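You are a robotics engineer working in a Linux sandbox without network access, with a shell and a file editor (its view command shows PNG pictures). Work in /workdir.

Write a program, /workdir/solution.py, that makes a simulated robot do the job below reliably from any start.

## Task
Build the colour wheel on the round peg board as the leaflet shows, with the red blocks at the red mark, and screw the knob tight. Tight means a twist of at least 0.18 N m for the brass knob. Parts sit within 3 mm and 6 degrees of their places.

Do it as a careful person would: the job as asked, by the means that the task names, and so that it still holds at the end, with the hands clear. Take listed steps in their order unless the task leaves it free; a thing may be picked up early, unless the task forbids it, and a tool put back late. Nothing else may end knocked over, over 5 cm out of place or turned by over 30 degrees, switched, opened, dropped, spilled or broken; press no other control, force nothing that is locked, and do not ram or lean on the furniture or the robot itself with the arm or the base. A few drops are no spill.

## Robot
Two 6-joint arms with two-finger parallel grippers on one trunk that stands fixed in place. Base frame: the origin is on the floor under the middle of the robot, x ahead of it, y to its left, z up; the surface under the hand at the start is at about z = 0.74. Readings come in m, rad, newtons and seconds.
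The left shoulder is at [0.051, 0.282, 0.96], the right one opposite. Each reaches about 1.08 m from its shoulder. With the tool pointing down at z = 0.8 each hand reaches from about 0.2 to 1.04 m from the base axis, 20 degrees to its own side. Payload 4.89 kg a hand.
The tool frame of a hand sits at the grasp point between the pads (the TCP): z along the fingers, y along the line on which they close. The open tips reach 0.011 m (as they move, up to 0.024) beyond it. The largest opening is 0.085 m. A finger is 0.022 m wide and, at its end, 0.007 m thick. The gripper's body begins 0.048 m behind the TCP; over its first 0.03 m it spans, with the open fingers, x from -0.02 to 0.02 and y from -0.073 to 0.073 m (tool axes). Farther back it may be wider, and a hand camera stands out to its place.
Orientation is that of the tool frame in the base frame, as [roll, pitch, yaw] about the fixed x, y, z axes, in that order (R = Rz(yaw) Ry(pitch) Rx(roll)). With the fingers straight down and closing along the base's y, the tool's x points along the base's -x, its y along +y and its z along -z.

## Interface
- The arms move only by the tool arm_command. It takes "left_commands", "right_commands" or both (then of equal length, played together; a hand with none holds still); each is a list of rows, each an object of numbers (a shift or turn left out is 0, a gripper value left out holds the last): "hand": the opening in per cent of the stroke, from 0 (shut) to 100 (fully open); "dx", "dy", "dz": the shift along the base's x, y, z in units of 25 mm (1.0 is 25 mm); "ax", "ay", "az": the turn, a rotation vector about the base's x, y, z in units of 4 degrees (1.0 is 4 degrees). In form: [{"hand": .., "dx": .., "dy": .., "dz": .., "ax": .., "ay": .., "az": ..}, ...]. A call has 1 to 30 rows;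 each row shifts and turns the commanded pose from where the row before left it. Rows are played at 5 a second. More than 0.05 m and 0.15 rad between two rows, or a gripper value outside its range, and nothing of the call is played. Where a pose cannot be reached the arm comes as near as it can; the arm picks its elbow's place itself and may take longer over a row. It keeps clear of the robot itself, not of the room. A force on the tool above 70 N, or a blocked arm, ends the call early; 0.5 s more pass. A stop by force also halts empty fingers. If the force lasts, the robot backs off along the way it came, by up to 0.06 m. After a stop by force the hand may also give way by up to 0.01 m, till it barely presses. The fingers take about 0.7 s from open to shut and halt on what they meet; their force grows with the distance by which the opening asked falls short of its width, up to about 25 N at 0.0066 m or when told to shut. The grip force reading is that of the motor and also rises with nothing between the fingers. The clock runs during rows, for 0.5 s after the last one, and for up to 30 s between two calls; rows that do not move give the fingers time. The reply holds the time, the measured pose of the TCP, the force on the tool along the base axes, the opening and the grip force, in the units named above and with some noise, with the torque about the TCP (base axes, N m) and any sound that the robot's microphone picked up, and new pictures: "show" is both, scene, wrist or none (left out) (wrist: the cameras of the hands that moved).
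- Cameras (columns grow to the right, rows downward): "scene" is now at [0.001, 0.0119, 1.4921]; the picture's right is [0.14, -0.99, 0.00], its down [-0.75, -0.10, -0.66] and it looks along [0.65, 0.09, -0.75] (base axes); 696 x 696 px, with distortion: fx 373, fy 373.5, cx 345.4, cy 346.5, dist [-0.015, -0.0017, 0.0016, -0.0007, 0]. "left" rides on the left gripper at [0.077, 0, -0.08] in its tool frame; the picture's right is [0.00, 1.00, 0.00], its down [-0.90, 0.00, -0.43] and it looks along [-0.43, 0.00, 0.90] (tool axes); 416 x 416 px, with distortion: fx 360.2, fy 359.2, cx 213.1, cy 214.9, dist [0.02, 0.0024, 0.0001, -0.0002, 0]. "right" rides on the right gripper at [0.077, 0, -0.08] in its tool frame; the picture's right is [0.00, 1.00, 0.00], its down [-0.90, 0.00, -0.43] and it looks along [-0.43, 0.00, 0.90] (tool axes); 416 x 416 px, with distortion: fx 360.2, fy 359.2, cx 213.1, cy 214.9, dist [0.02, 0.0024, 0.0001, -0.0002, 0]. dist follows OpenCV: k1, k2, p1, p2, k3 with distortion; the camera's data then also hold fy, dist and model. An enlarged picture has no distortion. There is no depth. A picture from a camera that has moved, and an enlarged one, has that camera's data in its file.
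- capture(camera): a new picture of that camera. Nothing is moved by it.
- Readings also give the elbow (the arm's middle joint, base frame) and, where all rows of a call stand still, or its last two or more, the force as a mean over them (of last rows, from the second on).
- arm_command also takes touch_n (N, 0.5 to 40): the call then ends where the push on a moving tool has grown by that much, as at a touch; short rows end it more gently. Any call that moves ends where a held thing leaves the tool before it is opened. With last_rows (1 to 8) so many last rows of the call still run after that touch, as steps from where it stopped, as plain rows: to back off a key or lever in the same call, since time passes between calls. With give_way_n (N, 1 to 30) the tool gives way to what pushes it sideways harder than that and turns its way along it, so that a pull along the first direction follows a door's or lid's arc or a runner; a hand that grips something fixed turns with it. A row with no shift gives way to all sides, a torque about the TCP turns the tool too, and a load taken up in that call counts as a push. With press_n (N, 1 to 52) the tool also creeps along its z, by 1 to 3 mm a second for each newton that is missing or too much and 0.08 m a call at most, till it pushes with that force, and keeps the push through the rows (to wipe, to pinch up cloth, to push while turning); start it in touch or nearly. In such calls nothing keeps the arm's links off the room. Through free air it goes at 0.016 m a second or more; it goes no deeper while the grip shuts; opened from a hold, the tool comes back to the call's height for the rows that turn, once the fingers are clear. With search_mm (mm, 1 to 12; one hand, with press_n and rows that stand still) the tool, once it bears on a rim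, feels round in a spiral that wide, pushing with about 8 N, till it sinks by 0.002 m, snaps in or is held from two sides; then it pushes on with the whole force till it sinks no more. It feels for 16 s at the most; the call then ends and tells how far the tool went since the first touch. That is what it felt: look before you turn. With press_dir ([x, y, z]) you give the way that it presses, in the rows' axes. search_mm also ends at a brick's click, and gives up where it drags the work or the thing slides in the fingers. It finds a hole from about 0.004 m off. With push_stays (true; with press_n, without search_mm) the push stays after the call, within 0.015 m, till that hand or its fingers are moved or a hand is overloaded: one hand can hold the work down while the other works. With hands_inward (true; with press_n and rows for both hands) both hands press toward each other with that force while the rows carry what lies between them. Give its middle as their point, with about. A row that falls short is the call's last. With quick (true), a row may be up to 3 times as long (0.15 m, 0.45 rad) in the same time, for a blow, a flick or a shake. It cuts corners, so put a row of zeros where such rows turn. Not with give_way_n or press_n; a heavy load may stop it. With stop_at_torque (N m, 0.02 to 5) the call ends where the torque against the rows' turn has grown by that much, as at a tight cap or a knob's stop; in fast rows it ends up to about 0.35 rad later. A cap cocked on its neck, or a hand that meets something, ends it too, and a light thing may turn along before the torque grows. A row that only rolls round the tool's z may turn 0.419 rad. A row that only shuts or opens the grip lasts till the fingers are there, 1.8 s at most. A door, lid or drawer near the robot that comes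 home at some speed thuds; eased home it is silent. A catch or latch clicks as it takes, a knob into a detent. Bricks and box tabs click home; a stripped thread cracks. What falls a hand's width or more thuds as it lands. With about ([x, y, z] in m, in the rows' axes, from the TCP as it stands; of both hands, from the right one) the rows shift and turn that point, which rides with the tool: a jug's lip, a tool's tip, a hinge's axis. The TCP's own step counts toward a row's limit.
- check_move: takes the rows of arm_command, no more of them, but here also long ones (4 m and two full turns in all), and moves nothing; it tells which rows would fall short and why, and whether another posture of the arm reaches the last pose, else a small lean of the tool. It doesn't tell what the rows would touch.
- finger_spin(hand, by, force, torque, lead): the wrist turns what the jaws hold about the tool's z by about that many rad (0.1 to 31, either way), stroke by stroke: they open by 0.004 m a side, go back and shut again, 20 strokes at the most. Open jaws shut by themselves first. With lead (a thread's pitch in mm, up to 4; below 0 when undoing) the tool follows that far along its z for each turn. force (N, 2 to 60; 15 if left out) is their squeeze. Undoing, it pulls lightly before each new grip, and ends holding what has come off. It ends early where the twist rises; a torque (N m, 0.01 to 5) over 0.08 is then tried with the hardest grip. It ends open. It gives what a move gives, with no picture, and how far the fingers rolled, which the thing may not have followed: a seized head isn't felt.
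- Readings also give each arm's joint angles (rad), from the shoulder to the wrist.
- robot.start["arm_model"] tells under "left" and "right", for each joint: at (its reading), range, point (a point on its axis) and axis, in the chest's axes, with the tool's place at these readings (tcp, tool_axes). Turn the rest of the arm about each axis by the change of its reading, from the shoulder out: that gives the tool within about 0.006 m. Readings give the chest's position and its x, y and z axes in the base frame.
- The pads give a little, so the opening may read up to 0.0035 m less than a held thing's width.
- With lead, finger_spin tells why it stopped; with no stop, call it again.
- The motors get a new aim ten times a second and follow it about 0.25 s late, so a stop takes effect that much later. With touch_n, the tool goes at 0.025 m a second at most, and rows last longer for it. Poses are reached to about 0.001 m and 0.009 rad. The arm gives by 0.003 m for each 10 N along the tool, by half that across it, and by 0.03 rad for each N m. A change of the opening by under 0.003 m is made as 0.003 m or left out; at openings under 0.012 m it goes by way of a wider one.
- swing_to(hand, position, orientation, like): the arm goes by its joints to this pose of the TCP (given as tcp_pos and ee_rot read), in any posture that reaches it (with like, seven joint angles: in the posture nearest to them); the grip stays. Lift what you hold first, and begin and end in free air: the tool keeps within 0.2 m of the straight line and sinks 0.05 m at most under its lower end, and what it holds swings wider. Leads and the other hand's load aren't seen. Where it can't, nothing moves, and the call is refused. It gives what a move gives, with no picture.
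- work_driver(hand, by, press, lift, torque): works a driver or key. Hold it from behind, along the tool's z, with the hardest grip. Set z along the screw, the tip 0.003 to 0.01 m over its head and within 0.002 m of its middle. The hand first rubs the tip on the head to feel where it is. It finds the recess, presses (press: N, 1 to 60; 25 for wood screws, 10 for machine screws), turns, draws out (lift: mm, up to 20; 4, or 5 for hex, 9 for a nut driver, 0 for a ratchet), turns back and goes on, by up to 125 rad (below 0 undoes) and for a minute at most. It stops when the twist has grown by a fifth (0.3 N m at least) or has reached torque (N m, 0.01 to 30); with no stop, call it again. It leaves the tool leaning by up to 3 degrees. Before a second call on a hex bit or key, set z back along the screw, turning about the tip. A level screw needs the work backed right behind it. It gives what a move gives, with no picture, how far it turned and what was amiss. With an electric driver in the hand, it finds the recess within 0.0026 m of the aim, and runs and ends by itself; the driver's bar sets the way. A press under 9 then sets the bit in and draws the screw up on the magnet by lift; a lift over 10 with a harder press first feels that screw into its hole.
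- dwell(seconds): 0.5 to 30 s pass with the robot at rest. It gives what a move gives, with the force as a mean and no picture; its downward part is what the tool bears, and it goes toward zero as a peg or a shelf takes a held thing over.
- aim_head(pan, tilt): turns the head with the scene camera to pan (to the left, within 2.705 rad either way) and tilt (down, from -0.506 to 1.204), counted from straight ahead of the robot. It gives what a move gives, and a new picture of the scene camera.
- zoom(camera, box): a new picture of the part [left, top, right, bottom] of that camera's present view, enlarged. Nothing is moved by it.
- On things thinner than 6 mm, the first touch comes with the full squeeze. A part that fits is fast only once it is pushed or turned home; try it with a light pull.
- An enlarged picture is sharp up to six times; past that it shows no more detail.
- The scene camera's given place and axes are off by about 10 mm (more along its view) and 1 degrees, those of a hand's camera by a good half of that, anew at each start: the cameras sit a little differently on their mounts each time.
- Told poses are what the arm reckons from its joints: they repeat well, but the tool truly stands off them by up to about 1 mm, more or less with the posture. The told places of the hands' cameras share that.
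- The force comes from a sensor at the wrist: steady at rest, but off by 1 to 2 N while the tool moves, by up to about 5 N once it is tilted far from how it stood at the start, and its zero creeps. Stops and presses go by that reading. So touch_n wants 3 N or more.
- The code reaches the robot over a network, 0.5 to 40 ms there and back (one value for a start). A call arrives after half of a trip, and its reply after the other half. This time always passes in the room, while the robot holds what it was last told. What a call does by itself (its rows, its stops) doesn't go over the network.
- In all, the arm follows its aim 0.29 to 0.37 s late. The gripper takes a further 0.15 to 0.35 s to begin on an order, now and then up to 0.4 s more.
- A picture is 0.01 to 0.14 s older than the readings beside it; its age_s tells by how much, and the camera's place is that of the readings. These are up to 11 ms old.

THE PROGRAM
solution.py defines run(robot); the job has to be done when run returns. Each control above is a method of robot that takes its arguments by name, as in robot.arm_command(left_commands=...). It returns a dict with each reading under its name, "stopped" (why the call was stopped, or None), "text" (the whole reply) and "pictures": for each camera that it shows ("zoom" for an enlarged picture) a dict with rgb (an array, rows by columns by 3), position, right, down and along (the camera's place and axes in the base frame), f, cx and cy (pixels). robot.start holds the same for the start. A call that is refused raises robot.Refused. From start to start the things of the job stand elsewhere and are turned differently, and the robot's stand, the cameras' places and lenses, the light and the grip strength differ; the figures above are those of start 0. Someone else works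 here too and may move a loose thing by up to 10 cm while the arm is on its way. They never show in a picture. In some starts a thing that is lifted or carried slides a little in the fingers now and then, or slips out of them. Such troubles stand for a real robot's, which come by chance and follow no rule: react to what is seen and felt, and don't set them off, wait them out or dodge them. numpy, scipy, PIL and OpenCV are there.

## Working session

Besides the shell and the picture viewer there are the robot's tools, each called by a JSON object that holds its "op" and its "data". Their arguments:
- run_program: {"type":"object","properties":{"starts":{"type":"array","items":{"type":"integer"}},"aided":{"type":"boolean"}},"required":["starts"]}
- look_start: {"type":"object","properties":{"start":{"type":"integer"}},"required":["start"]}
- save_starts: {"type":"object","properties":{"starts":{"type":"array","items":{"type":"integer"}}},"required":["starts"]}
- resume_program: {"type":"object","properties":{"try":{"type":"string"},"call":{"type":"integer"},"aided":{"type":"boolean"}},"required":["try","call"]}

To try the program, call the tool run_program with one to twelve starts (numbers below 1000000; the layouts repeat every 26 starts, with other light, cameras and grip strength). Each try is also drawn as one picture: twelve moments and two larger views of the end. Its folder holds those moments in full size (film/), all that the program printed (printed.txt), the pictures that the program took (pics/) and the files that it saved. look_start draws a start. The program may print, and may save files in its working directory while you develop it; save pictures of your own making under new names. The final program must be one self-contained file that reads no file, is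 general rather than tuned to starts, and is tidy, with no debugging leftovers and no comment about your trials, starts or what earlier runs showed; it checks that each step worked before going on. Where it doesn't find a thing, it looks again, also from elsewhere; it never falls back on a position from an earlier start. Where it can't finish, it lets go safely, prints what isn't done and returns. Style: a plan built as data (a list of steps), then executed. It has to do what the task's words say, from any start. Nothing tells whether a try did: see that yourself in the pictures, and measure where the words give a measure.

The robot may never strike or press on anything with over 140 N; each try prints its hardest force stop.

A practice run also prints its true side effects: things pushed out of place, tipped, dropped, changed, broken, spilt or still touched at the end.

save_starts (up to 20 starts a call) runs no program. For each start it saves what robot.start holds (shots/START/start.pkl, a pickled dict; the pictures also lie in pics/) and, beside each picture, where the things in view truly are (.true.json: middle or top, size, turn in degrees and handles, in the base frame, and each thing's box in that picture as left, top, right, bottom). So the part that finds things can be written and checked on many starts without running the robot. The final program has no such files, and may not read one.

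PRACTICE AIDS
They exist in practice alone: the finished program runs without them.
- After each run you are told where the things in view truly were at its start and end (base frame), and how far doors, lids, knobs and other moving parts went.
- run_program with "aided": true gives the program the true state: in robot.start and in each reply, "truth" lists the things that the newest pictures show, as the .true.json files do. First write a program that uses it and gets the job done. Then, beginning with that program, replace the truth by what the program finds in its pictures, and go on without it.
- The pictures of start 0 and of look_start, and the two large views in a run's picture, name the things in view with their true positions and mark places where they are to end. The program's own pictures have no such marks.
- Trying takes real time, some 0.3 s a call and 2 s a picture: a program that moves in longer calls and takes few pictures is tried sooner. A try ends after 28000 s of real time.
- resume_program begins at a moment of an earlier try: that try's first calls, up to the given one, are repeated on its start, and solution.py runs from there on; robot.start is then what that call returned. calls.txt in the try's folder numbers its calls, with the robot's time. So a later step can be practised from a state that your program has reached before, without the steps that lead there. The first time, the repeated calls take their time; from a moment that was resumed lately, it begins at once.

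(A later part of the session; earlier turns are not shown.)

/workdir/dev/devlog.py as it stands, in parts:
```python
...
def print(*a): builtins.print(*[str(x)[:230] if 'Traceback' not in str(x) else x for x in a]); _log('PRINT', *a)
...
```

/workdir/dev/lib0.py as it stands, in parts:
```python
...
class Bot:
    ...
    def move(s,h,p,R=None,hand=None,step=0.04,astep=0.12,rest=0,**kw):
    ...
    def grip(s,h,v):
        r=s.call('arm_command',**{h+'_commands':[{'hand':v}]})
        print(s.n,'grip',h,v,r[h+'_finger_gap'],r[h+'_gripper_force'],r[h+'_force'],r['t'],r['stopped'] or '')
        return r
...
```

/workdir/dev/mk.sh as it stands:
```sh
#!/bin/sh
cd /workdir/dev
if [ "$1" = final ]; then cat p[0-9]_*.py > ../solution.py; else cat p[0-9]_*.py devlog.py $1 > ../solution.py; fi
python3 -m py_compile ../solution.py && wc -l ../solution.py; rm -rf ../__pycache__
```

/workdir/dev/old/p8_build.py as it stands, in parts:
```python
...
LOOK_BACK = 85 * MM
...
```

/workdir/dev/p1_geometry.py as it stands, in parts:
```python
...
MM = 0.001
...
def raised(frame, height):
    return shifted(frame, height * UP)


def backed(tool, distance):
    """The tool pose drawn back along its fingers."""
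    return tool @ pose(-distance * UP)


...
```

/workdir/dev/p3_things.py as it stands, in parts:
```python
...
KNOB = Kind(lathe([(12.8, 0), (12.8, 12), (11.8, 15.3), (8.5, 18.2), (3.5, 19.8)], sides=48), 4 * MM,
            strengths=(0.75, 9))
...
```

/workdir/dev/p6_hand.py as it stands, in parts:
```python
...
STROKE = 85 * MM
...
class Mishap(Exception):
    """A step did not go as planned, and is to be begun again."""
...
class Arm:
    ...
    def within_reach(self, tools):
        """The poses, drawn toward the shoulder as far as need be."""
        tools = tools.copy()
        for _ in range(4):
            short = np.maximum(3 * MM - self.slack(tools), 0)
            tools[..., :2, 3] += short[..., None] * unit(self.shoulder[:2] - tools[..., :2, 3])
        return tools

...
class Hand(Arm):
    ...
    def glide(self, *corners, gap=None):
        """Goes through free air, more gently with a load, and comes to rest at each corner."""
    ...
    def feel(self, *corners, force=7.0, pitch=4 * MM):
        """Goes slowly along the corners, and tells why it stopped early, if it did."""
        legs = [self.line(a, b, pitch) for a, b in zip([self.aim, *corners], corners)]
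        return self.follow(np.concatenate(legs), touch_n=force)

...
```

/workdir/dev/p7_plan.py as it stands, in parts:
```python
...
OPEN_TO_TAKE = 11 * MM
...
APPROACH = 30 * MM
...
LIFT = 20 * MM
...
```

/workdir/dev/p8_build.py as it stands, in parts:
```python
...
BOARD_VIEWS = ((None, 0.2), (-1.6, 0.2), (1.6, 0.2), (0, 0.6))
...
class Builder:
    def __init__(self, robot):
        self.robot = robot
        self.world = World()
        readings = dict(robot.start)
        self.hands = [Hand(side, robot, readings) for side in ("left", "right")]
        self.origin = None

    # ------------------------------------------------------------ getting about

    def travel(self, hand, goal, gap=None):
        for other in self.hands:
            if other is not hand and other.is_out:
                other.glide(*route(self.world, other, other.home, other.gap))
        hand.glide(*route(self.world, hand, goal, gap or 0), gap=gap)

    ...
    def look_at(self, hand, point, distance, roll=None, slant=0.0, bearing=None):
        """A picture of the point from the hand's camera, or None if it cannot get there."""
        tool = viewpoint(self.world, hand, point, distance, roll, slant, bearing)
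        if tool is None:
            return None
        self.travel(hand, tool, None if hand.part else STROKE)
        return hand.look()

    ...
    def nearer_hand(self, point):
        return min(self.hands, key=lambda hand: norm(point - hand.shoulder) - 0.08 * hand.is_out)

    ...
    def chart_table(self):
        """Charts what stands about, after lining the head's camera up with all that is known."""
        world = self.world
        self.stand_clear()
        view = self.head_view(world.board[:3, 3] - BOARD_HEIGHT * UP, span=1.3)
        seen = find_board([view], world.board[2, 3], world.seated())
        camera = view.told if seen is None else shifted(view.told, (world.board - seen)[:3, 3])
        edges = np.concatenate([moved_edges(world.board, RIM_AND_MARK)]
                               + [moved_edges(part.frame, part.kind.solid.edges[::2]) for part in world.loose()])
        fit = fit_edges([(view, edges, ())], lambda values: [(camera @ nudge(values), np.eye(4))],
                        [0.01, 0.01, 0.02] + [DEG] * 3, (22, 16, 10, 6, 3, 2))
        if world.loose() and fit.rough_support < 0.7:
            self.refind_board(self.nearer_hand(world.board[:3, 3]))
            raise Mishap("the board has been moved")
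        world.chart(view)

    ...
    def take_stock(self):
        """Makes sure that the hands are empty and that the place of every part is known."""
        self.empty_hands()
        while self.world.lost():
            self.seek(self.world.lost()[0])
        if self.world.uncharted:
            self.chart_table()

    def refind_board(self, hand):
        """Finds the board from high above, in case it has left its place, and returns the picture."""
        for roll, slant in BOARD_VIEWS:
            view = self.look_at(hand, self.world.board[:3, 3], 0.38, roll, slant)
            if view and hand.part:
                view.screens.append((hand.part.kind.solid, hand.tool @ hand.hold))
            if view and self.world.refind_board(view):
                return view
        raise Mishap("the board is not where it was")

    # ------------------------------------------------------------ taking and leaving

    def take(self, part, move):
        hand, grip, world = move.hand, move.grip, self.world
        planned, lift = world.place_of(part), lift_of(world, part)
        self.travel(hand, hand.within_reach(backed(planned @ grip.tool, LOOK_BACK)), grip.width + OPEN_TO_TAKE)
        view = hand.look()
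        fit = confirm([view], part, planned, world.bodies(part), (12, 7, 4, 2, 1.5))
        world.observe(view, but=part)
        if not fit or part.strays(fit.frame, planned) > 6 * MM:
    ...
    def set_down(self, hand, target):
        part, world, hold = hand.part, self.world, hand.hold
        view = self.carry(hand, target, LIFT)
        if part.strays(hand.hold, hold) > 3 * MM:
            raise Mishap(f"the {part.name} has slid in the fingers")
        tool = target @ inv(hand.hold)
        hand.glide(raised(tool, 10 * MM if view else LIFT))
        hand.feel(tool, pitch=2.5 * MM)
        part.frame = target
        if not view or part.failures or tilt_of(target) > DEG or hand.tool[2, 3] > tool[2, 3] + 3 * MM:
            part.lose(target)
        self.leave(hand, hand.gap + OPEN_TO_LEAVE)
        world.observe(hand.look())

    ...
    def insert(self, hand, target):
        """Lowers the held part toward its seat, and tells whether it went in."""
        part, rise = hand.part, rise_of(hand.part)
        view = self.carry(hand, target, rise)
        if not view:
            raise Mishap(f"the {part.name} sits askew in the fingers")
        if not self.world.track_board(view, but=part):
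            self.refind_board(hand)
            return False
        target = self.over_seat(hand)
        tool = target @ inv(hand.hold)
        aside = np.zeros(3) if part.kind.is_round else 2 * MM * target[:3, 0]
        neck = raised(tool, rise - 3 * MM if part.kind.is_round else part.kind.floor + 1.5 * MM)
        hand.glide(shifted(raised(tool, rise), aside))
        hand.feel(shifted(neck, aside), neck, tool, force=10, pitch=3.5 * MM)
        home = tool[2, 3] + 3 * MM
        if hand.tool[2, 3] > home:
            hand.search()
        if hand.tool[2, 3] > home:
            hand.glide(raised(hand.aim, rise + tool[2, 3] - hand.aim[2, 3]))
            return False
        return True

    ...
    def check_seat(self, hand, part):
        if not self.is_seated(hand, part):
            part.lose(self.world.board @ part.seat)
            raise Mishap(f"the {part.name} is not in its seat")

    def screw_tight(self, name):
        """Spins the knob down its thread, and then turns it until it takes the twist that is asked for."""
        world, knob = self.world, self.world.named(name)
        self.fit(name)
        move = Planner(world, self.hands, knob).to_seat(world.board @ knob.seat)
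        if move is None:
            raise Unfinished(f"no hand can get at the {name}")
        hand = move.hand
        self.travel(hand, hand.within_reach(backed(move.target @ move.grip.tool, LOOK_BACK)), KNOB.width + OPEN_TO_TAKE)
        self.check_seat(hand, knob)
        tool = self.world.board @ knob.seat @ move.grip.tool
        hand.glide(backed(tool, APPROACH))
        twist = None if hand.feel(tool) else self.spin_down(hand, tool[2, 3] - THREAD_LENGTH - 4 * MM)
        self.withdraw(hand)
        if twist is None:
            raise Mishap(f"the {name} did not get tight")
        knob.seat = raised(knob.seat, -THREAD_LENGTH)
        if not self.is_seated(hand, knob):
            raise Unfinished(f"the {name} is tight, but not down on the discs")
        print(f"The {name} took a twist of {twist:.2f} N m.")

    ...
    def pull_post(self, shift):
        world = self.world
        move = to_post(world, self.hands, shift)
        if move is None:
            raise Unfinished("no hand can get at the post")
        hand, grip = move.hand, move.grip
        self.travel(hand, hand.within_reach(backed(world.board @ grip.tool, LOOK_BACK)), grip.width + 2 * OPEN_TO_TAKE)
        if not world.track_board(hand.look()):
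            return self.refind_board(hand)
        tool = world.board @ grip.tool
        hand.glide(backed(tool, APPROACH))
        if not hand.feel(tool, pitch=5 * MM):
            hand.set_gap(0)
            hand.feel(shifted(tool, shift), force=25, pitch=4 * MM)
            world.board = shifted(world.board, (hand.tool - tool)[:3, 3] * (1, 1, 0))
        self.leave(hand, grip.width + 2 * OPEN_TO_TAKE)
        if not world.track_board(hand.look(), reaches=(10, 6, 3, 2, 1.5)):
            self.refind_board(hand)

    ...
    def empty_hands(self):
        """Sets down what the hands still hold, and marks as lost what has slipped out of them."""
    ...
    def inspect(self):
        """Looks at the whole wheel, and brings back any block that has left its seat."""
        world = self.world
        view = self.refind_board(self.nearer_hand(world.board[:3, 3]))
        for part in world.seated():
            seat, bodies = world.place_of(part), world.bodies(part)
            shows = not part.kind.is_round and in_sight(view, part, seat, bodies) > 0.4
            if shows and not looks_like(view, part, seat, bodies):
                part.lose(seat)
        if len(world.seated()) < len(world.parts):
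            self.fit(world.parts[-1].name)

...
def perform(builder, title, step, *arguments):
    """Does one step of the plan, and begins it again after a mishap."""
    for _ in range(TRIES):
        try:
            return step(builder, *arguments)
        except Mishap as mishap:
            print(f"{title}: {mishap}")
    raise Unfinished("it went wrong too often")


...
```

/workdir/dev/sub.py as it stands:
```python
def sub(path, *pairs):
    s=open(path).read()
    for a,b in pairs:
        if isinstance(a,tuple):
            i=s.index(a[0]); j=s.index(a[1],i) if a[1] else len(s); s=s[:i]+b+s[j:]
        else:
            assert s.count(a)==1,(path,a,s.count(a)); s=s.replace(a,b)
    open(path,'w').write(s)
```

```bash
cd /workdir/dev; python3 - <<'E'
from sub import sub
sub('p8_build.py',
("        self.origin = None\n\n","        self.origin = None\n        self.in_doubt = False   # after a mishap, till the board has been seen again\n\n"),
("            self.refind_board(self.nearer_hand(world.board[:3, 3]))\n            raise","            self.refind_board()\n            raise"),
('''place of every part is known."""
        self.empty_hands()
''','''places of the board and of every part are known."""
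        self.empty_hands()
        if self.in_doubt:
            self.refind_board()
'''),
(("    def refind_board(self, hand):",'\n    # ------------------------------------------------------------ taking'),'''    def refind_board(self):
        """Finds the board from high above, in case it has left its place, and returns the picture."""
        point = self.world.board[:3, 3]
        for roll, slant in BOARD_VIEWS:
            view = self.look_at(self.nearer_hand(point), point, 0.38, roll, slant)
            if view and self.world.refind_board(view):
                self.in_doubt = False
                return view
        raise Mishap("the board is not to be seen")
'''),
("""        hand.glide(raised(tool, 10 * MM if view else LIFT))
        hand.feel(tool, pitch=2.5 * MM)
""","""        hand.feel(raised(tool, LIFT), tool, pitch=3 * MM)
"""),
("""            self.refind_board(hand)
            return False
""","""            raise Mishap("the board is not where it was")
"""),
("""            self.refind_board(hand)
        elif world.in_seat""","""            self.refind_board()
        elif world.in_seat"""),
("""        hand = move.hand
        self.travel(hand, hand.within_reach(backed(move.target @ move.grip.tool, LOOK_BACK)), KNOB.width + OPEN_TO_TAKE)
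        self.check_seat(hand, knob)
        tool = self.world.board @ knob.seat @ move.grip.tool
        hand.glide(backed(tool, APPROACH))
""","""        hand, gap = move.hand, KNOB.width + OPEN_TO_TAKE
        self.travel(hand, hand.within_reach(backed(move.target @ move.grip.tool, LOOK_BACK)), gap)
        self.check_seat(hand, knob)
        tool = world.board @ knob.seat @ move.grip.tool
        self.travel(hand, backed(tool, APPROACH), gap)
"""),
("            return self.refind_board(hand)\n",'            raise Mishap("the board is not where it was")\n'),
("""reaches=(10, 6, 3, 2, 1.5)):
            self.refind_board(hand)""","""reaches=(10, 6, 3, 2, 1.5), play=3):
            self.refind_board()"""),
("        view = self.refind_board(self.nearer_hand(world.board[:3, 3]))","        view = self.refind_board()"),
("        self.travel(hand, tool, None if hand.part else STROKE)","        self.travel(hand, tool, STROKE)"),
("""            print(f"{title}: {mishap}")
""","""            print(f"{title}: {mishap}")
            builder.in_doubt = True
"""))
E
grep -n "refind_board\|look_at\|look_around" p8_build.py; awk 'length>120' p*.py; ./mk.sh x_board.py
```

```text
45:    def look_at(self, hand, point, distance, roll=None, slant=0.0, bearing=None):
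53:    def look_around(self, point):
57:        views = [self.look_at(hand, point, 0.22, slant=0.6, bearing=ahead + side) for side in (-2.0, 0, 2.0)]
102:            self.refind_board()
110:        views = [self.look_at(hand, world.board[:3, 3], distance, roll, slant)
133:            view = self.look_at(self.nearer_hand(point), point, distance, slant=slant)
160:                views = self.look_around(spot)
173:            self.refind_board()
179:    def refind_board(self):
183:            view = self.look_at(self.nearer_hand(point), point, 0.38, roll, slant)
184:            if view and self.world.refind_board(view):
299:            self.refind_board()
302:        return world.in_seat(self.look_around(part.middle(world.board @ part.seat)), part)
389:            self.refind_board()
440:        view = self.refind_board()
2118 ../solution.py
```

```bash
cd /workdir/dev; python3 - <<'E'
from sub import sub
sub('p8_build.py',("        view = self.refind_board()\n","        self.empty_hands()\n        view = self.refind_board()\n"))
E
./mk.sh x_board.py
```

```text
2119 ../solution.py
```

{"op": "run_program", "data": {"starts": [161,163,164,168]}}

```text
start 161: the program ran to its end; ended at 1395 s after 799 calls; force stops 0; side effects: none; picture: runs/035_start161/film.png
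truly, at the start (base frame, m): round peg board middle [0.862, 0.046, 0.79], turned 90.0 degrees; deep red block middle [0.668, 0.152, 0.749], turned 12.0 degrees; deep orange block middle [0.717, 0.243, 0.749], turned -103.0 degrees; deep yellow block middle [0.971, 0.328, 0.749], turned 32.0 degrees; deep green block middle [0.802, 0.229, 0.749], turned -93.0 degrees; deep teal block middle [0.876, 0.385, 0.749], turned -111.0 degrees; deep blue block middle [0.648, 0.375, 0.749], turned 16.0 degrees; deep purple block middle [0.745, 0.362, 0.749], turned -90.0 degrees; deep pink block middle [0.895, 0.221, 0.749], turned -164.0 degrees; pale red block middle [0.981, -0.179, 0.755], turned -76.0 degrees; pale orange block middle [0.891, -0.126, 0.755], turned -173.0 degrees; pale yellow block middle [0.7, -0.091, 0.755], turned 113.0 degrees; pale green block middle [0.681, -0.213, 0.755], turned 94.0 degrees; pale teal block middle [0.742, -0.194, 0.755], turned -80.0 degrees; pale blue block middle [0.702, -0.017, 0.755], turned -95.0 degrees; pale purple block middle [0.817, -0.167, 0.755], turned 97.0 degrees
truly, at the end (base frame, m): round peg board middle [0.857, 0.053, 0.79], turned 89.0 degrees; deep red block middle [0.939, 0.052, 0.769], turned -91.0 degrees; deep orange block middle [0.916, 0.11, 0.769], turned -46.0 degrees; deep yellow block middle [0.859, 0.135, 0.769], turned -1.0 degrees; deep green block middle [0.8, 0.112, 0.769], turned 44.0 degrees; deep teal block middle [0.775, 0.055, 0.769], turned 90.0 degrees; deep blue block middle [0.799, -0.003, 0.769], turned 135.0 degrees; deep purple block middle [0.856, -0.028, 0.769], turned 179.0 degrees; deep pink block middle [0.914, -0.005, 0.769], turned -136.0 degrees; pale red block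 middle [0.903, 0.052, 0.775], turned -91.0 degrees; pale orange block middle [0.891, 0.085, 0.775], turned -46.0 degrees; pale yellow block middle [0.858, 0.099, 0.775], turned -1.0 degrees; pale green block middle [0.825, 0.086, 0.775], turned 44.0 degrees; pale teal block middle [0.811, 0.054, 0.775], turned 90.0 degrees; pale blue block middle [0.824, 0.021, 0.775], turned 134.0 degrees; pale purple block middle [0.856, 0.007, 0.775], turned 179.0 degrees
inject survey
find the parts: the board has been moved
inject deep red block
fit the deep red block: the board is not where it was
inject deep green block
fit the deep green block: the board is not where it was
fit the deep green block: the board is not where it was
fit the deep green block: the board is not where it was
fit the deep green block: the board is not where it was
fit the deep green block: the fingers did not get round the deep green block
fit the deep green block: the board is not where it was
fit the deep green block: the deep green block has slid in the fingers
fit the deep green block: the board is not where it was
fit the deep green block: the board is not where it was
fit the deep green block: the board is not where it was
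inject deep purple block late
fit the deep purple block: the board is not where it was
fit the pale red block: stopped in row 2 (right hand): the held thing left the tool; the commanded pose is now the measured one
inject pale red block
fit the pale red block: the board is not where it was
inject pale green block late
fit the pale green block: the board is not where it was
inject pale blue block
fit the pale blue block: the board is not where it was
inject grey disc
fit the grey disc: the board is not where it was
inject white disc late
fit the white disc: the white disc is not in its seat
inject screw
The brass knob took a twist of 0.26 N m.
The wheel is built and the knob is tight.
cpu 63 s, robot 1395 s, 799 calls

start 163: the program ran to its end; ended at 419 s after 299 calls; force stops 1, the hardest at 76 N; side effects: none; picture: runs/035_start163/film.png
truly, at the start (base frame, m): round peg board middle [0.85, 0.115, 0.79], turned 179.0 degrees; deep red block middle [0.673, 0.211, 0.749], turned -97.0 degrees; deep orange block middle [0.734, 0.335, 0.749], turned -80.0 degrees; deep yellow block middle [1.068, 0.373, 0.749], turned -95.0 degrees; deep green block middle [0.829, 0.333, 0.749], turned -39.0 degrees; deep teal block middle [0.872, 0.428, 0.749], turned 16.0 degrees; deep blue block middle [0.651, 0.446, 0.749], turned 112.0 degrees; deep purple block middle [0.747, 0.456, 0.749], turned -65.0 degrees; deep pink block middle [0.974, 0.33, 0.749], turned -72.0 degrees; pale red block middle [0.91, -0.181, 0.755], turned 40.0 degrees; pale orange block middle [0.915, -0.086, 0.755], turned -109.0 degrees; pale yellow block middle [0.692, -0.207, 0.755], turned 46.0 degrees; pale green block middle [0.76, -0.167, 0.755], turned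 -97.0 degrees; pale teal block middle [0.753, -0.049, 0.755], turned -82.0 degrees; pale blue block middle [0.65, -0.081, 0.755], turned -40.0 degrees; pale purple block middle [0.837, -0.153, 0.755], turned -86.0 degrees
truly, at the end (base frame, m): round peg board middle [0.705, 0.368, 0.79], turned 174.0 degrees; deep red block middle [0.714, 0.449, 0.769], turned -7.0 degrees; deep orange block middle [0.654, 0.431, 0.769], turned 39.0 degrees; deep yellow block middle [0.624, 0.376, 0.769], turned 84.0 degrees; deep green block middle [0.642, 0.316, 0.769], turned 129.0 degrees; deep teal block middle [0.697, 0.287, 0.769], turned 174.0 degrees; deep blue block middle [0.757, 0.304, 0.769], turned -141.0 degrees; deep purple block middle [0.727, 0.347, 0.778], turned -106.0 degrees; deep pink block middle [0.974, 0.33, 0.749], turned -72.0 degrees; pale red block middle [0.91, -0.181, 0.755], turned 40.0 degrees; pale orange block middle [0.915, -0.086, 0.755], turned -109.0 degrees; pale yellow block middle [0.692, -0.207, 0.755], turned 46.0 degrees; pale green block middle [0.76, -0.167, 0.755], turned -97.0 degrees; pale teal block middle [0.753, -0.049, 0.755], turned -82.0 degrees; pale blue block middle [0.65, -0.081, 0.755], turned -40.0 degrees; pale purple block middle [0.837, -0.153, 0.755], turned -86.0 degrees
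inject survey
find the parts: the board has been moved
inject deep red block
fit the deep red block: the board is not where it was
inject deep green block
fit the deep green block: the board is not where it was
inject deep purple block late
fit the deep purple block: the board is not where it was
fit the deep purple block: the left arm falls short
fit the deep purple block: the left arm falls short
fit the deep purple block: stopped in row 2 (left hand): the force on the tool passed its limit at 76 N (the readings are from after the stop); the commanded pose is now the measured one
fit the deep purple block: the board is not to be seen
fit the deep purple block: the board is not to be seen
fit the deep purple block: the board is not to be seen
fit the deep purple block: the board is not to be seen
fit the deep purple block: the board is not to be seen
fit the deep purple block: the board is not to be seen
fit the deep purple block: the board is not to be seen
fit the deep purple block: the board is not to be seen
Stopped: it went wrong too often. Not done: fit the deep purple block; fit the deep pink block; fit the pale red block; fit the pale orange block; fit the pale yellow block; fit the pale green block; fit the pale teal block; fit t
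cpu 30 s, robot 419 s, 299 calls

start 164: the program ran to its end; ended at 1130 s after 666 calls; force stops 0; side effects: none; picture: runs/035_start164/film.png
truly, at the start (base frame, m): round peg board middle [0.832, 0.176, 0.79], turned -89.0 degrees; deep red block middle [0.639, 0.327, 0.749], turned -171.0 degrees; deep orange block middle [0.768, 0.357, 0.749], turned 84.0 degrees; deep yellow block middle [0.953, 0.53, 0.749], turned 32.0 degrees; deep green block middle [0.843, 0.423, 0.749], turned -84.0 degrees; deep teal block middle [0.861, 0.535, 0.749], turned 108.0 degrees; deep blue block middle [0.663, 0.43, 0.749], turned -89.0 degrees; deep purple block middle [0.761, 0.456, 0.749], turned 172.0 degrees; deep pink block middle [0.949, 0.384, 0.749], turned 100.0 degrees; pale red block middle [1.035, -0.084, 0.755], turned -67.0 degrees; pale orange block middle [0.974, -0.004, 0.755], turned 178.0 degrees; pale yellow block middle [0.682, -0.097, 0.755], turned 73.0 degrees; pale green block middle [0.77, -0.055, 0.755], turned -37.0 degrees; pale teal block middle [0.739, 0.019, 0.755], turned 172.0 degrees; pale blue block middle [0.639, 0.086, 0.755], turned -147.0 degrees; pale purple block middle [0.902, -0.03, 0.755], turned 67.0 degrees
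truly, at the end (base frame, m): round peg board middle [0.802, 0.125, 0.79], turned -93.0 degrees; deep red block middle [0.72, 0.129, 0.769], turned 87.0 degrees; deep orange block middle [0.741, 0.07, 0.769], turned 132.0 degrees; deep yellow block middle [0.798, 0.043, 0.769], turned 177.0 degrees; deep green block middle [0.857, 0.064, 0.769], turned -138.0 degrees; deep teal block middle [0.884, 0.12, 0.769], turned -93.0 degrees; deep blue block middle [0.863, 0.18, 0.769], turned -48.0 degrees; deep purple block middle [0.806, 0.206, 0.769], turned -3.0 degrees; deep pink block middle [0.747, 0.186, 0.769], turned 41.0 degrees; pale red block middle [0.756, 0.127, 0.775], turned 87.0 degrees; pale orange block middle [0.768, 0.094, 0.775], turned 132.0 degrees; pale yellow block middle [0.799, 0.079, 0.775], turned 177.0 degrees; pale green block middle [0.833, 0.09, 0.775], turned -138.0 degrees; pale teal block middle [0.848, 0.122, 0.775], turned -93.0 degrees; pale blue block middle [0.837, 0.156, 0.775], turned -48.0 degrees; pale purple block middle [0.804, 0.17, 0.775], turned -3.0 degrees
inject survey
find the parts: the board has been moved
inject deep red block
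fit the deep red block: the board is not where it was
fit the deep red block: the fingers did not get round the deep red block
inject deep green block
fit the deep green block: the board is not where it was
inject deep purple block late
fit the deep purple block: the deep purple block is not in its seat
inject pale red block
fit the pale red block: the board is not where it was
inject pale green block late
fit the pale green block: the pale green block cannot go to its seat as it is held
fit the pale blue block: the pale blue block is not where it was
inject pale blue block
fit the pale blue block: the board is not where it was
inject grey disc
fit the grey disc: the board is not where it was
inject white disc late
fit the white disc: the white disc is not in its seat
inject screw
The brass knob took a twist of 0.27 N m.
The wheel is built and the knob is tight.
cpu 54 s, robot 1130 s, 666 calls

start 168: the program ran to its end; ended at 1179 s after 659 calls; force stops 0; side effects: none; picture: runs/035_start168/film.png
truly, at the start (base frame, m): round peg board middle [0.889, 0.182, 0.79], turned -83.0 degrees; deep red block middle [0.685, 0.364, 0.749], turned 42.0 degrees; deep orange block middle [0.805, 0.399, 0.749], turned -103.0 degrees; deep yellow block middle [1.057, 0.51, 0.749], turned -27.0 degrees; deep green block middle [0.895, 0.39, 0.749], turned -108.0 degrees; deep teal block middle [0.893, 0.511, 0.749], turned -13.0 degrees; deep blue block middle [0.687, 0.479, 0.749], turned 159.0 degrees; deep purple block middle [0.749, 0.566, 0.749], turned -165.0 degrees; deep pink block middle [1.009, 0.407, 0.749], turned 138.0 degrees; pale red block middle [0.999, -0.103, 0.755], turned -103.0 degrees; pale orange block middle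 [1.004, -0.02, 0.755], turned -131.0 degrees; pale yellow block middle [0.793, -0.162, 0.755], turned -119.0 degrees; pale green block middle [0.81, -0.084, 0.755], turned 99.0 degrees; pale teal block middle [0.699, 0.023, 0.755], turned -69.0 degrees; pale blue block middle [0.69, -0.064, 0.755], turned -18.0 degrees; pale purple block middle [0.868, -0.001, 0.755], turned 69.0 degrees
truly, at the end (base frame, m): round peg board middle [0.856, 0.205, 0.79], turned -79.0 degrees; deep red block middle [0.776, 0.19, 0.769], turned 101.0 degrees; deep orange block middle [0.811, 0.138, 0.769], turned 146.0 degrees; deep yellow block middle [0.872, 0.125, 0.769], turned -169.0 degrees; deep green block middle [0.924, 0.16, 0.769], turned -124.0 degrees; deep teal block middle [0.936, 0.221, 0.769], turned -79.0 degrees; deep blue block middle [0.902, 0.273, 0.769], turned -34.0 degrees; deep purple block middle [0.84, 0.285, 0.769], turned 11.0 degrees; deep pink block middle [0.789, 0.251, 0.769], turned 56.0 degrees; pale red block middle [0.811, 0.196, 0.775], turned 102.0 degrees; pale orange block middle [0.83, 0.167, 0.775], turned 146.0 degrees; pale yellow block middle [0.865, 0.159, 0.775], turned -169.0 degrees; pale green block middle [0.895, 0.18, 0.775], turned -124.0 degrees; pale teal block middle [0.902, 0.214, 0.775], turned -79.0 degrees; pale blue block middle [0.882, 0.244, 0.775], turned -34.0 degrees; pale purple block middle [0.847, 0.25, 0.775], turned 11.0 degrees
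inject survey
find the parts: the board has been moved
inject deep red block
fit the deep red block: the board is not where it was
inject deep green block
fit the deep green block: the board is not where it was
inject deep purple block late
fit the deep purple block: the deep purple block is not in its seat
inject pale red block
fit the pale red block: the board is not where it was
fit the pale orange block: the fingers did not get round the pale orange block
inject pale green block late
fit the pale green block: the left arm falls short
fit the pale green block: the left arm falls short
inject pale blue block
fit the pale blue block: the pale blue block sits askew in the fingers
fit the pale blue block: the pale blue block has slid in the fingers
inject grey disc
fit the grey disc: the board is not where it was
inject white disc late
fit the white disc: the white disc is not in its seat
inject screw
The brass knob took a twist of 0.28 N m.
The wheel is built and the knob is tight.
cpu 50 s, robot 1179 s, 659 calls
```

```bash
cd /workdir/dev; awk '/INJECT deep green/{p=1} p&&n++<48' ../runs/035_start161/log.txt | cut -c1-170; echo; awk '/INJECT deep purple/{p=1} p&&n++<22' ../runs/035_start163/log.txt | cut -c1-190
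```

```text
[161 220s] INJECT deep green block [-73.91  52.33   0.  ]
[163 226s]   hold True [ 0.11 -0.58 -0.78] mm [0.12 0.06 0.09] deg gap 0.0364 sup 0.95
[163 226s]   board False [0. 0. 0.] mm [0. 0. 0.] deg sup 0.10 n 31
[163 226s] PRINT fit the deep green block: the board is not where it was
[165 228s]   hold True [-0.18 -0.27  0.05] mm [0.07 0.05 0.15] deg gap 0.0364 sup 0.94
[171 236s]   board False [0. 0. 0.] mm [0. 0. 0.] deg sup 0.17 n 195
[171 236s]   board True [-0.51  0.79 -0.11] mm [ 0.    0.   -6.23] deg sup 0.51 n 533
[171 236s]   board True [0.02 0.02 0.18] mm [ 0.    0.   -0.24] deg sup 0.51 n 535
[171 236s] REFIND True rim 0.66 [862.    46.   759.46] [861.35  46.68 759.46] 6.5 mark [6]
[171 236s] TAKE deep green block [630.11 239.46 739.68] up+0 left +15/+0>+15/+0 w 36 to [0.8 0.1] cost 1 up+0
[179 247s]   hold True [-0.04  0.07 -0.72] mm [ 0.07  0.01 -0.  ] deg gap 0.0364 sup 0.97
[179 247s]   board False [0. 0. 0.] mm [0. 0. 0.] deg sup 0.41 n 122
[179 247s] PRINT fit the deep green block: the board is not where it was
[181 249s]   hold True [0.04 0.02 0.16] mm [0.09 0.04 0.05] deg gap 0.0364 sup 0.95
[187 258s]   board True [-0.31 -0.37  0.22] mm [ 0.    0.   -0.03] deg sup 0.55 n 634
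[187 258s] REFIND True rim 0.66 [862.    46.   759.46] [861.08  46.27 759.46] 6.5 mark [12]
[187 258s] TAKE deep green block [689.91 224.61 739.68] up+0 left +15/+0>+15/+0 w 36 to [0.8 0.1] cost 1 up+0
[195 268s]   hold True [-0.17  0.14 -0.54] mm [0.05 0.03 0.15] deg gap 0.0364 sup 0.95
[195 268s]   board False [-0. -0.  0.] mm [ 0.  0. -0.] deg sup 0.41 n 120
[195 268s] PRINT fit the deep green block: the board is not where it was
[197 270s]   hold True [ 0.18 -0.19 -0.13] mm [0.1  0.04 0.08] deg gap 0.0364 sup 0.97
[203 278s]   board True [0.01 0.31 0.22] mm [ 0.   0.  -0.1] deg sup 0.56 n 643
[203 278s] REFIND True rim 0.66 [862.    46.   759.46] [861.06  46.58 759.46] 6.4 mark [12]
[203 278s] TAKE deep green block [689.93 224.97 739.68] up+0 left +15/+0>+15/+0 w 36 to [0.8 0.1] cost 1 up+0
[211 288s]   hold True [-0.11 -0.53 -0.57] mm [0.09 0.06 0.13] deg gap 0.0364 sup 0.90
[211 288s]   board False [-0.  0.  0.] mm [ 0.  0. -0.] deg sup 0.41 n 122
[211 288s] PRINT fit the deep green block: the board is not where it was
[213 290s]   hold True [-0.03  0.25  0.14] mm [0.11 0.06 0.1 ] deg gap 0.0364 sup 0.96
[219 299s]   board True [ 0.11 -0.1   0.08] mm [ 0.    0.   -0.13] deg sup 0.55 n 638
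[219 299s] REFIND True rim 0.66 [862.    46.   759.46] [861.18  46.5  759.46] 6.3 mark [12]
[219 299s] TAKE deep green block [689.59 224.51 739.68] up+0 left +15/+0>+15/+0 w 36 to [0.8 0.1] cost 1 up+0
[226 309s]   lost deep green block
[226 309s] PRINT fit the deep green block: the fingers did not get round the deep green block
[228 311s]   board True [-0.01  0.03  0.32] mm [ 0.    0.   -0.16] deg sup 0.54 n 625
[228 311s] REFIND True rim 0.66 [862.    46.   759.46] [861.17  46.53 759.46] 6.1 mark [12]
[230 313s]   glimpse deep green block [659.87 151.11 751.97]
[236 320s] FOUND deep green block 4 (array([658.54, 150.47, 748.68]), 'up+0')
[236 320s] TAKE deep green block [658.54 150.47 739.68] up+0 left -15/+0>-15/+0 w 36 to [0.8 0.1] cost 1 up+0
[244 331s]   hold True [ 0.17 -1.37  0.06] mm [0.49 0.05 0.07] deg gap 0.0364 sup 1.00
[244 331s]   board False [ 0. -0.  0.] mm [ 0.  0. -0.] deg sup 0.40 n 106
[244 331s] PRINT fit the deep green block: the board is not where it was
[246 333s]   hold True [-0.26  0.67 -2.49] mm [0.66 0.08 0.12] deg gap 0.0364 sup 1.00
[246 333s] PRINT fit the deep green block: the deep green block has slid in the fingers
[248 334s]   hold True [ 0.19 -0.27  0.24] mm [0.11 0.03 0.06] deg gap 0.0364 sup 1.00
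[249 338s]   lost deep green block
[254 342s]   board True [-0.06 -0.19  0.19] mm [ 0.    0.   -0.14] deg sup 0.57 n 635
[254 342s] REFIND True rim 0.66 [862.    46.   759.46] [861.12  46.33 759.46] 6.0 mark [11]
[256 344s]   glimpse deep green block [675.06 209.1  750.91]

[215 309s] INJECT deep purple block late [-90.1   -8.03   0.  ]
[216 311s]   astray left [ 0.56 -1.06 -6.32] mm [-0.35 -0.09  0.03] deg slack 86
[217 311s] STOP arm_command stopped in row 4 (left hand): the force on the tool changed by as much as was asked; the commanded pose now li [[0.8443, 0.0959, 0.8261]]
[218 312s] STOP arm_command stopped in row 2 (left hand): it sank and bears again, or is held from two sides; the commanded pose is now th [[0.847, 0.098, 0.8209]]
[218 312s] TEXT ['the left tool went since the first touch: [0.003, 0.0018, -0.005]']
[219 319s]   insert False 25.2 mm F [0.4, -0.5, 2.1] aim-tool [ 0.22 -0.09 -0.55] mm [-0.12 -0.03 -0.13] deg
[221 320s]   hold True [-0.02 -0.31  0.07] mm [-0.1  -0.01  0.22] deg gap 0.0364 sup 0.98
[221 320s]   board False [0. 0. 0.] mm [ 0.  0. -0.] deg sup 0.12 n 32
[221 320s] PRINT fit the deep purple block: the board is not where it was
[222 323s]   astray left [ 7.67 -2.9  -6.61] mm [-0.33 -0.28 -0.37] deg slack 245
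[222 323s] PRINT fit the deep purple block: the left arm falls short
[223 324s]   astray left [ 7.45 -2.9  -6.61] mm [-0.17 -0.85 -0.47] deg slack 245
[223 324s] PRINT fit the deep purple block: the left arm falls short
[224 324s] STOP arm_command stopped in row 2 (left hand): the force on the tool passed its limit at 76 N (the readings are from after the  [[0.7386, 0.3501, 0.8296]]
[224 324s] TEXT ['stops so far: 1, the hardest at 76 N']
[224 325s] PRINT fit the deep purple block: stopped in row 2 (left hand): the force on the tool passed its limit at 76 N (the readings are from after the stop); the commanded pose is now the
[225 325s] TEXT ['stops so far: 1, the hardest at 76 N']
[225 326s]   astray left [ 5.68 -3.48 -7.31] mm [-0.1  -0.45 -0.37] deg slack 245
[226 326s]   hold True [0.12 0.39 0.02] mm [ 0.   -0.02 -0.01] deg gap 0.0364 sup 1.00
[227 326s] STOP arm_command stopped in row 3 (left hand): the force on the tool changed by as much as was asked; the commanded pose now li [[0.738, 0.3503, 0.83]]
[227 326s] TEXT ['stops so far: 1, the hardest at 76 N']
[227 327s]   lost deep purple block
```

```bash
cd /workdir/runs; for d in 02[1-8]* 03[0-3]*; do [ -f $d/log.txt ] && grep -A1 "hold True" $d/log.txt | grep " board " | awk -v d=$d '{print $(NF-2), $NF, $4, d, $1}'; done | sort -n | head -30
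```

```text
0.05 15 False 026_start34 [732
0.26 124 False 026_start34 [1578
0.33 179 False 026_start34 [1609
0.58 251 True 026_start34 [823
0.58 253 True 028_start52 [725
0.59 254 True 026_start34 [649
0.59 255 True 028_start52 [415
0.59 257 True 026_start34 [618
0.59 261 True 028_start52 [376
0.60 266 True 026_start34 [612
0.60 282 True 028_start52 [292
0.61 262 True 026_start34 [947
0.61 271 True 026_start34 [668
0.61 271 True 026_start34 [674
0.62 267 True 026_start34 [643
0.62 273 True 026_start34 [835
0.62 282 True 026_start34 [606
0.63 202 True 026_start34 [975
0.63 258 True 028_start52 [738
0.63 274 True 028_start55 [350
0.63 276 True 026_start34 [680
0.63 277 True 028_start55 [389
0.63 285 True 033_start144 [221
0.64 192 True 028_start52 [382
0.65 200 True 028_start55 [524
0.65 281 True 026_start34 [829
0.65 284 True 026_start34 [587
0.65 285 True 026_start34 [637
0.66 257 True 026_start34 [761
0.66 270 True 026_start36 [806
```

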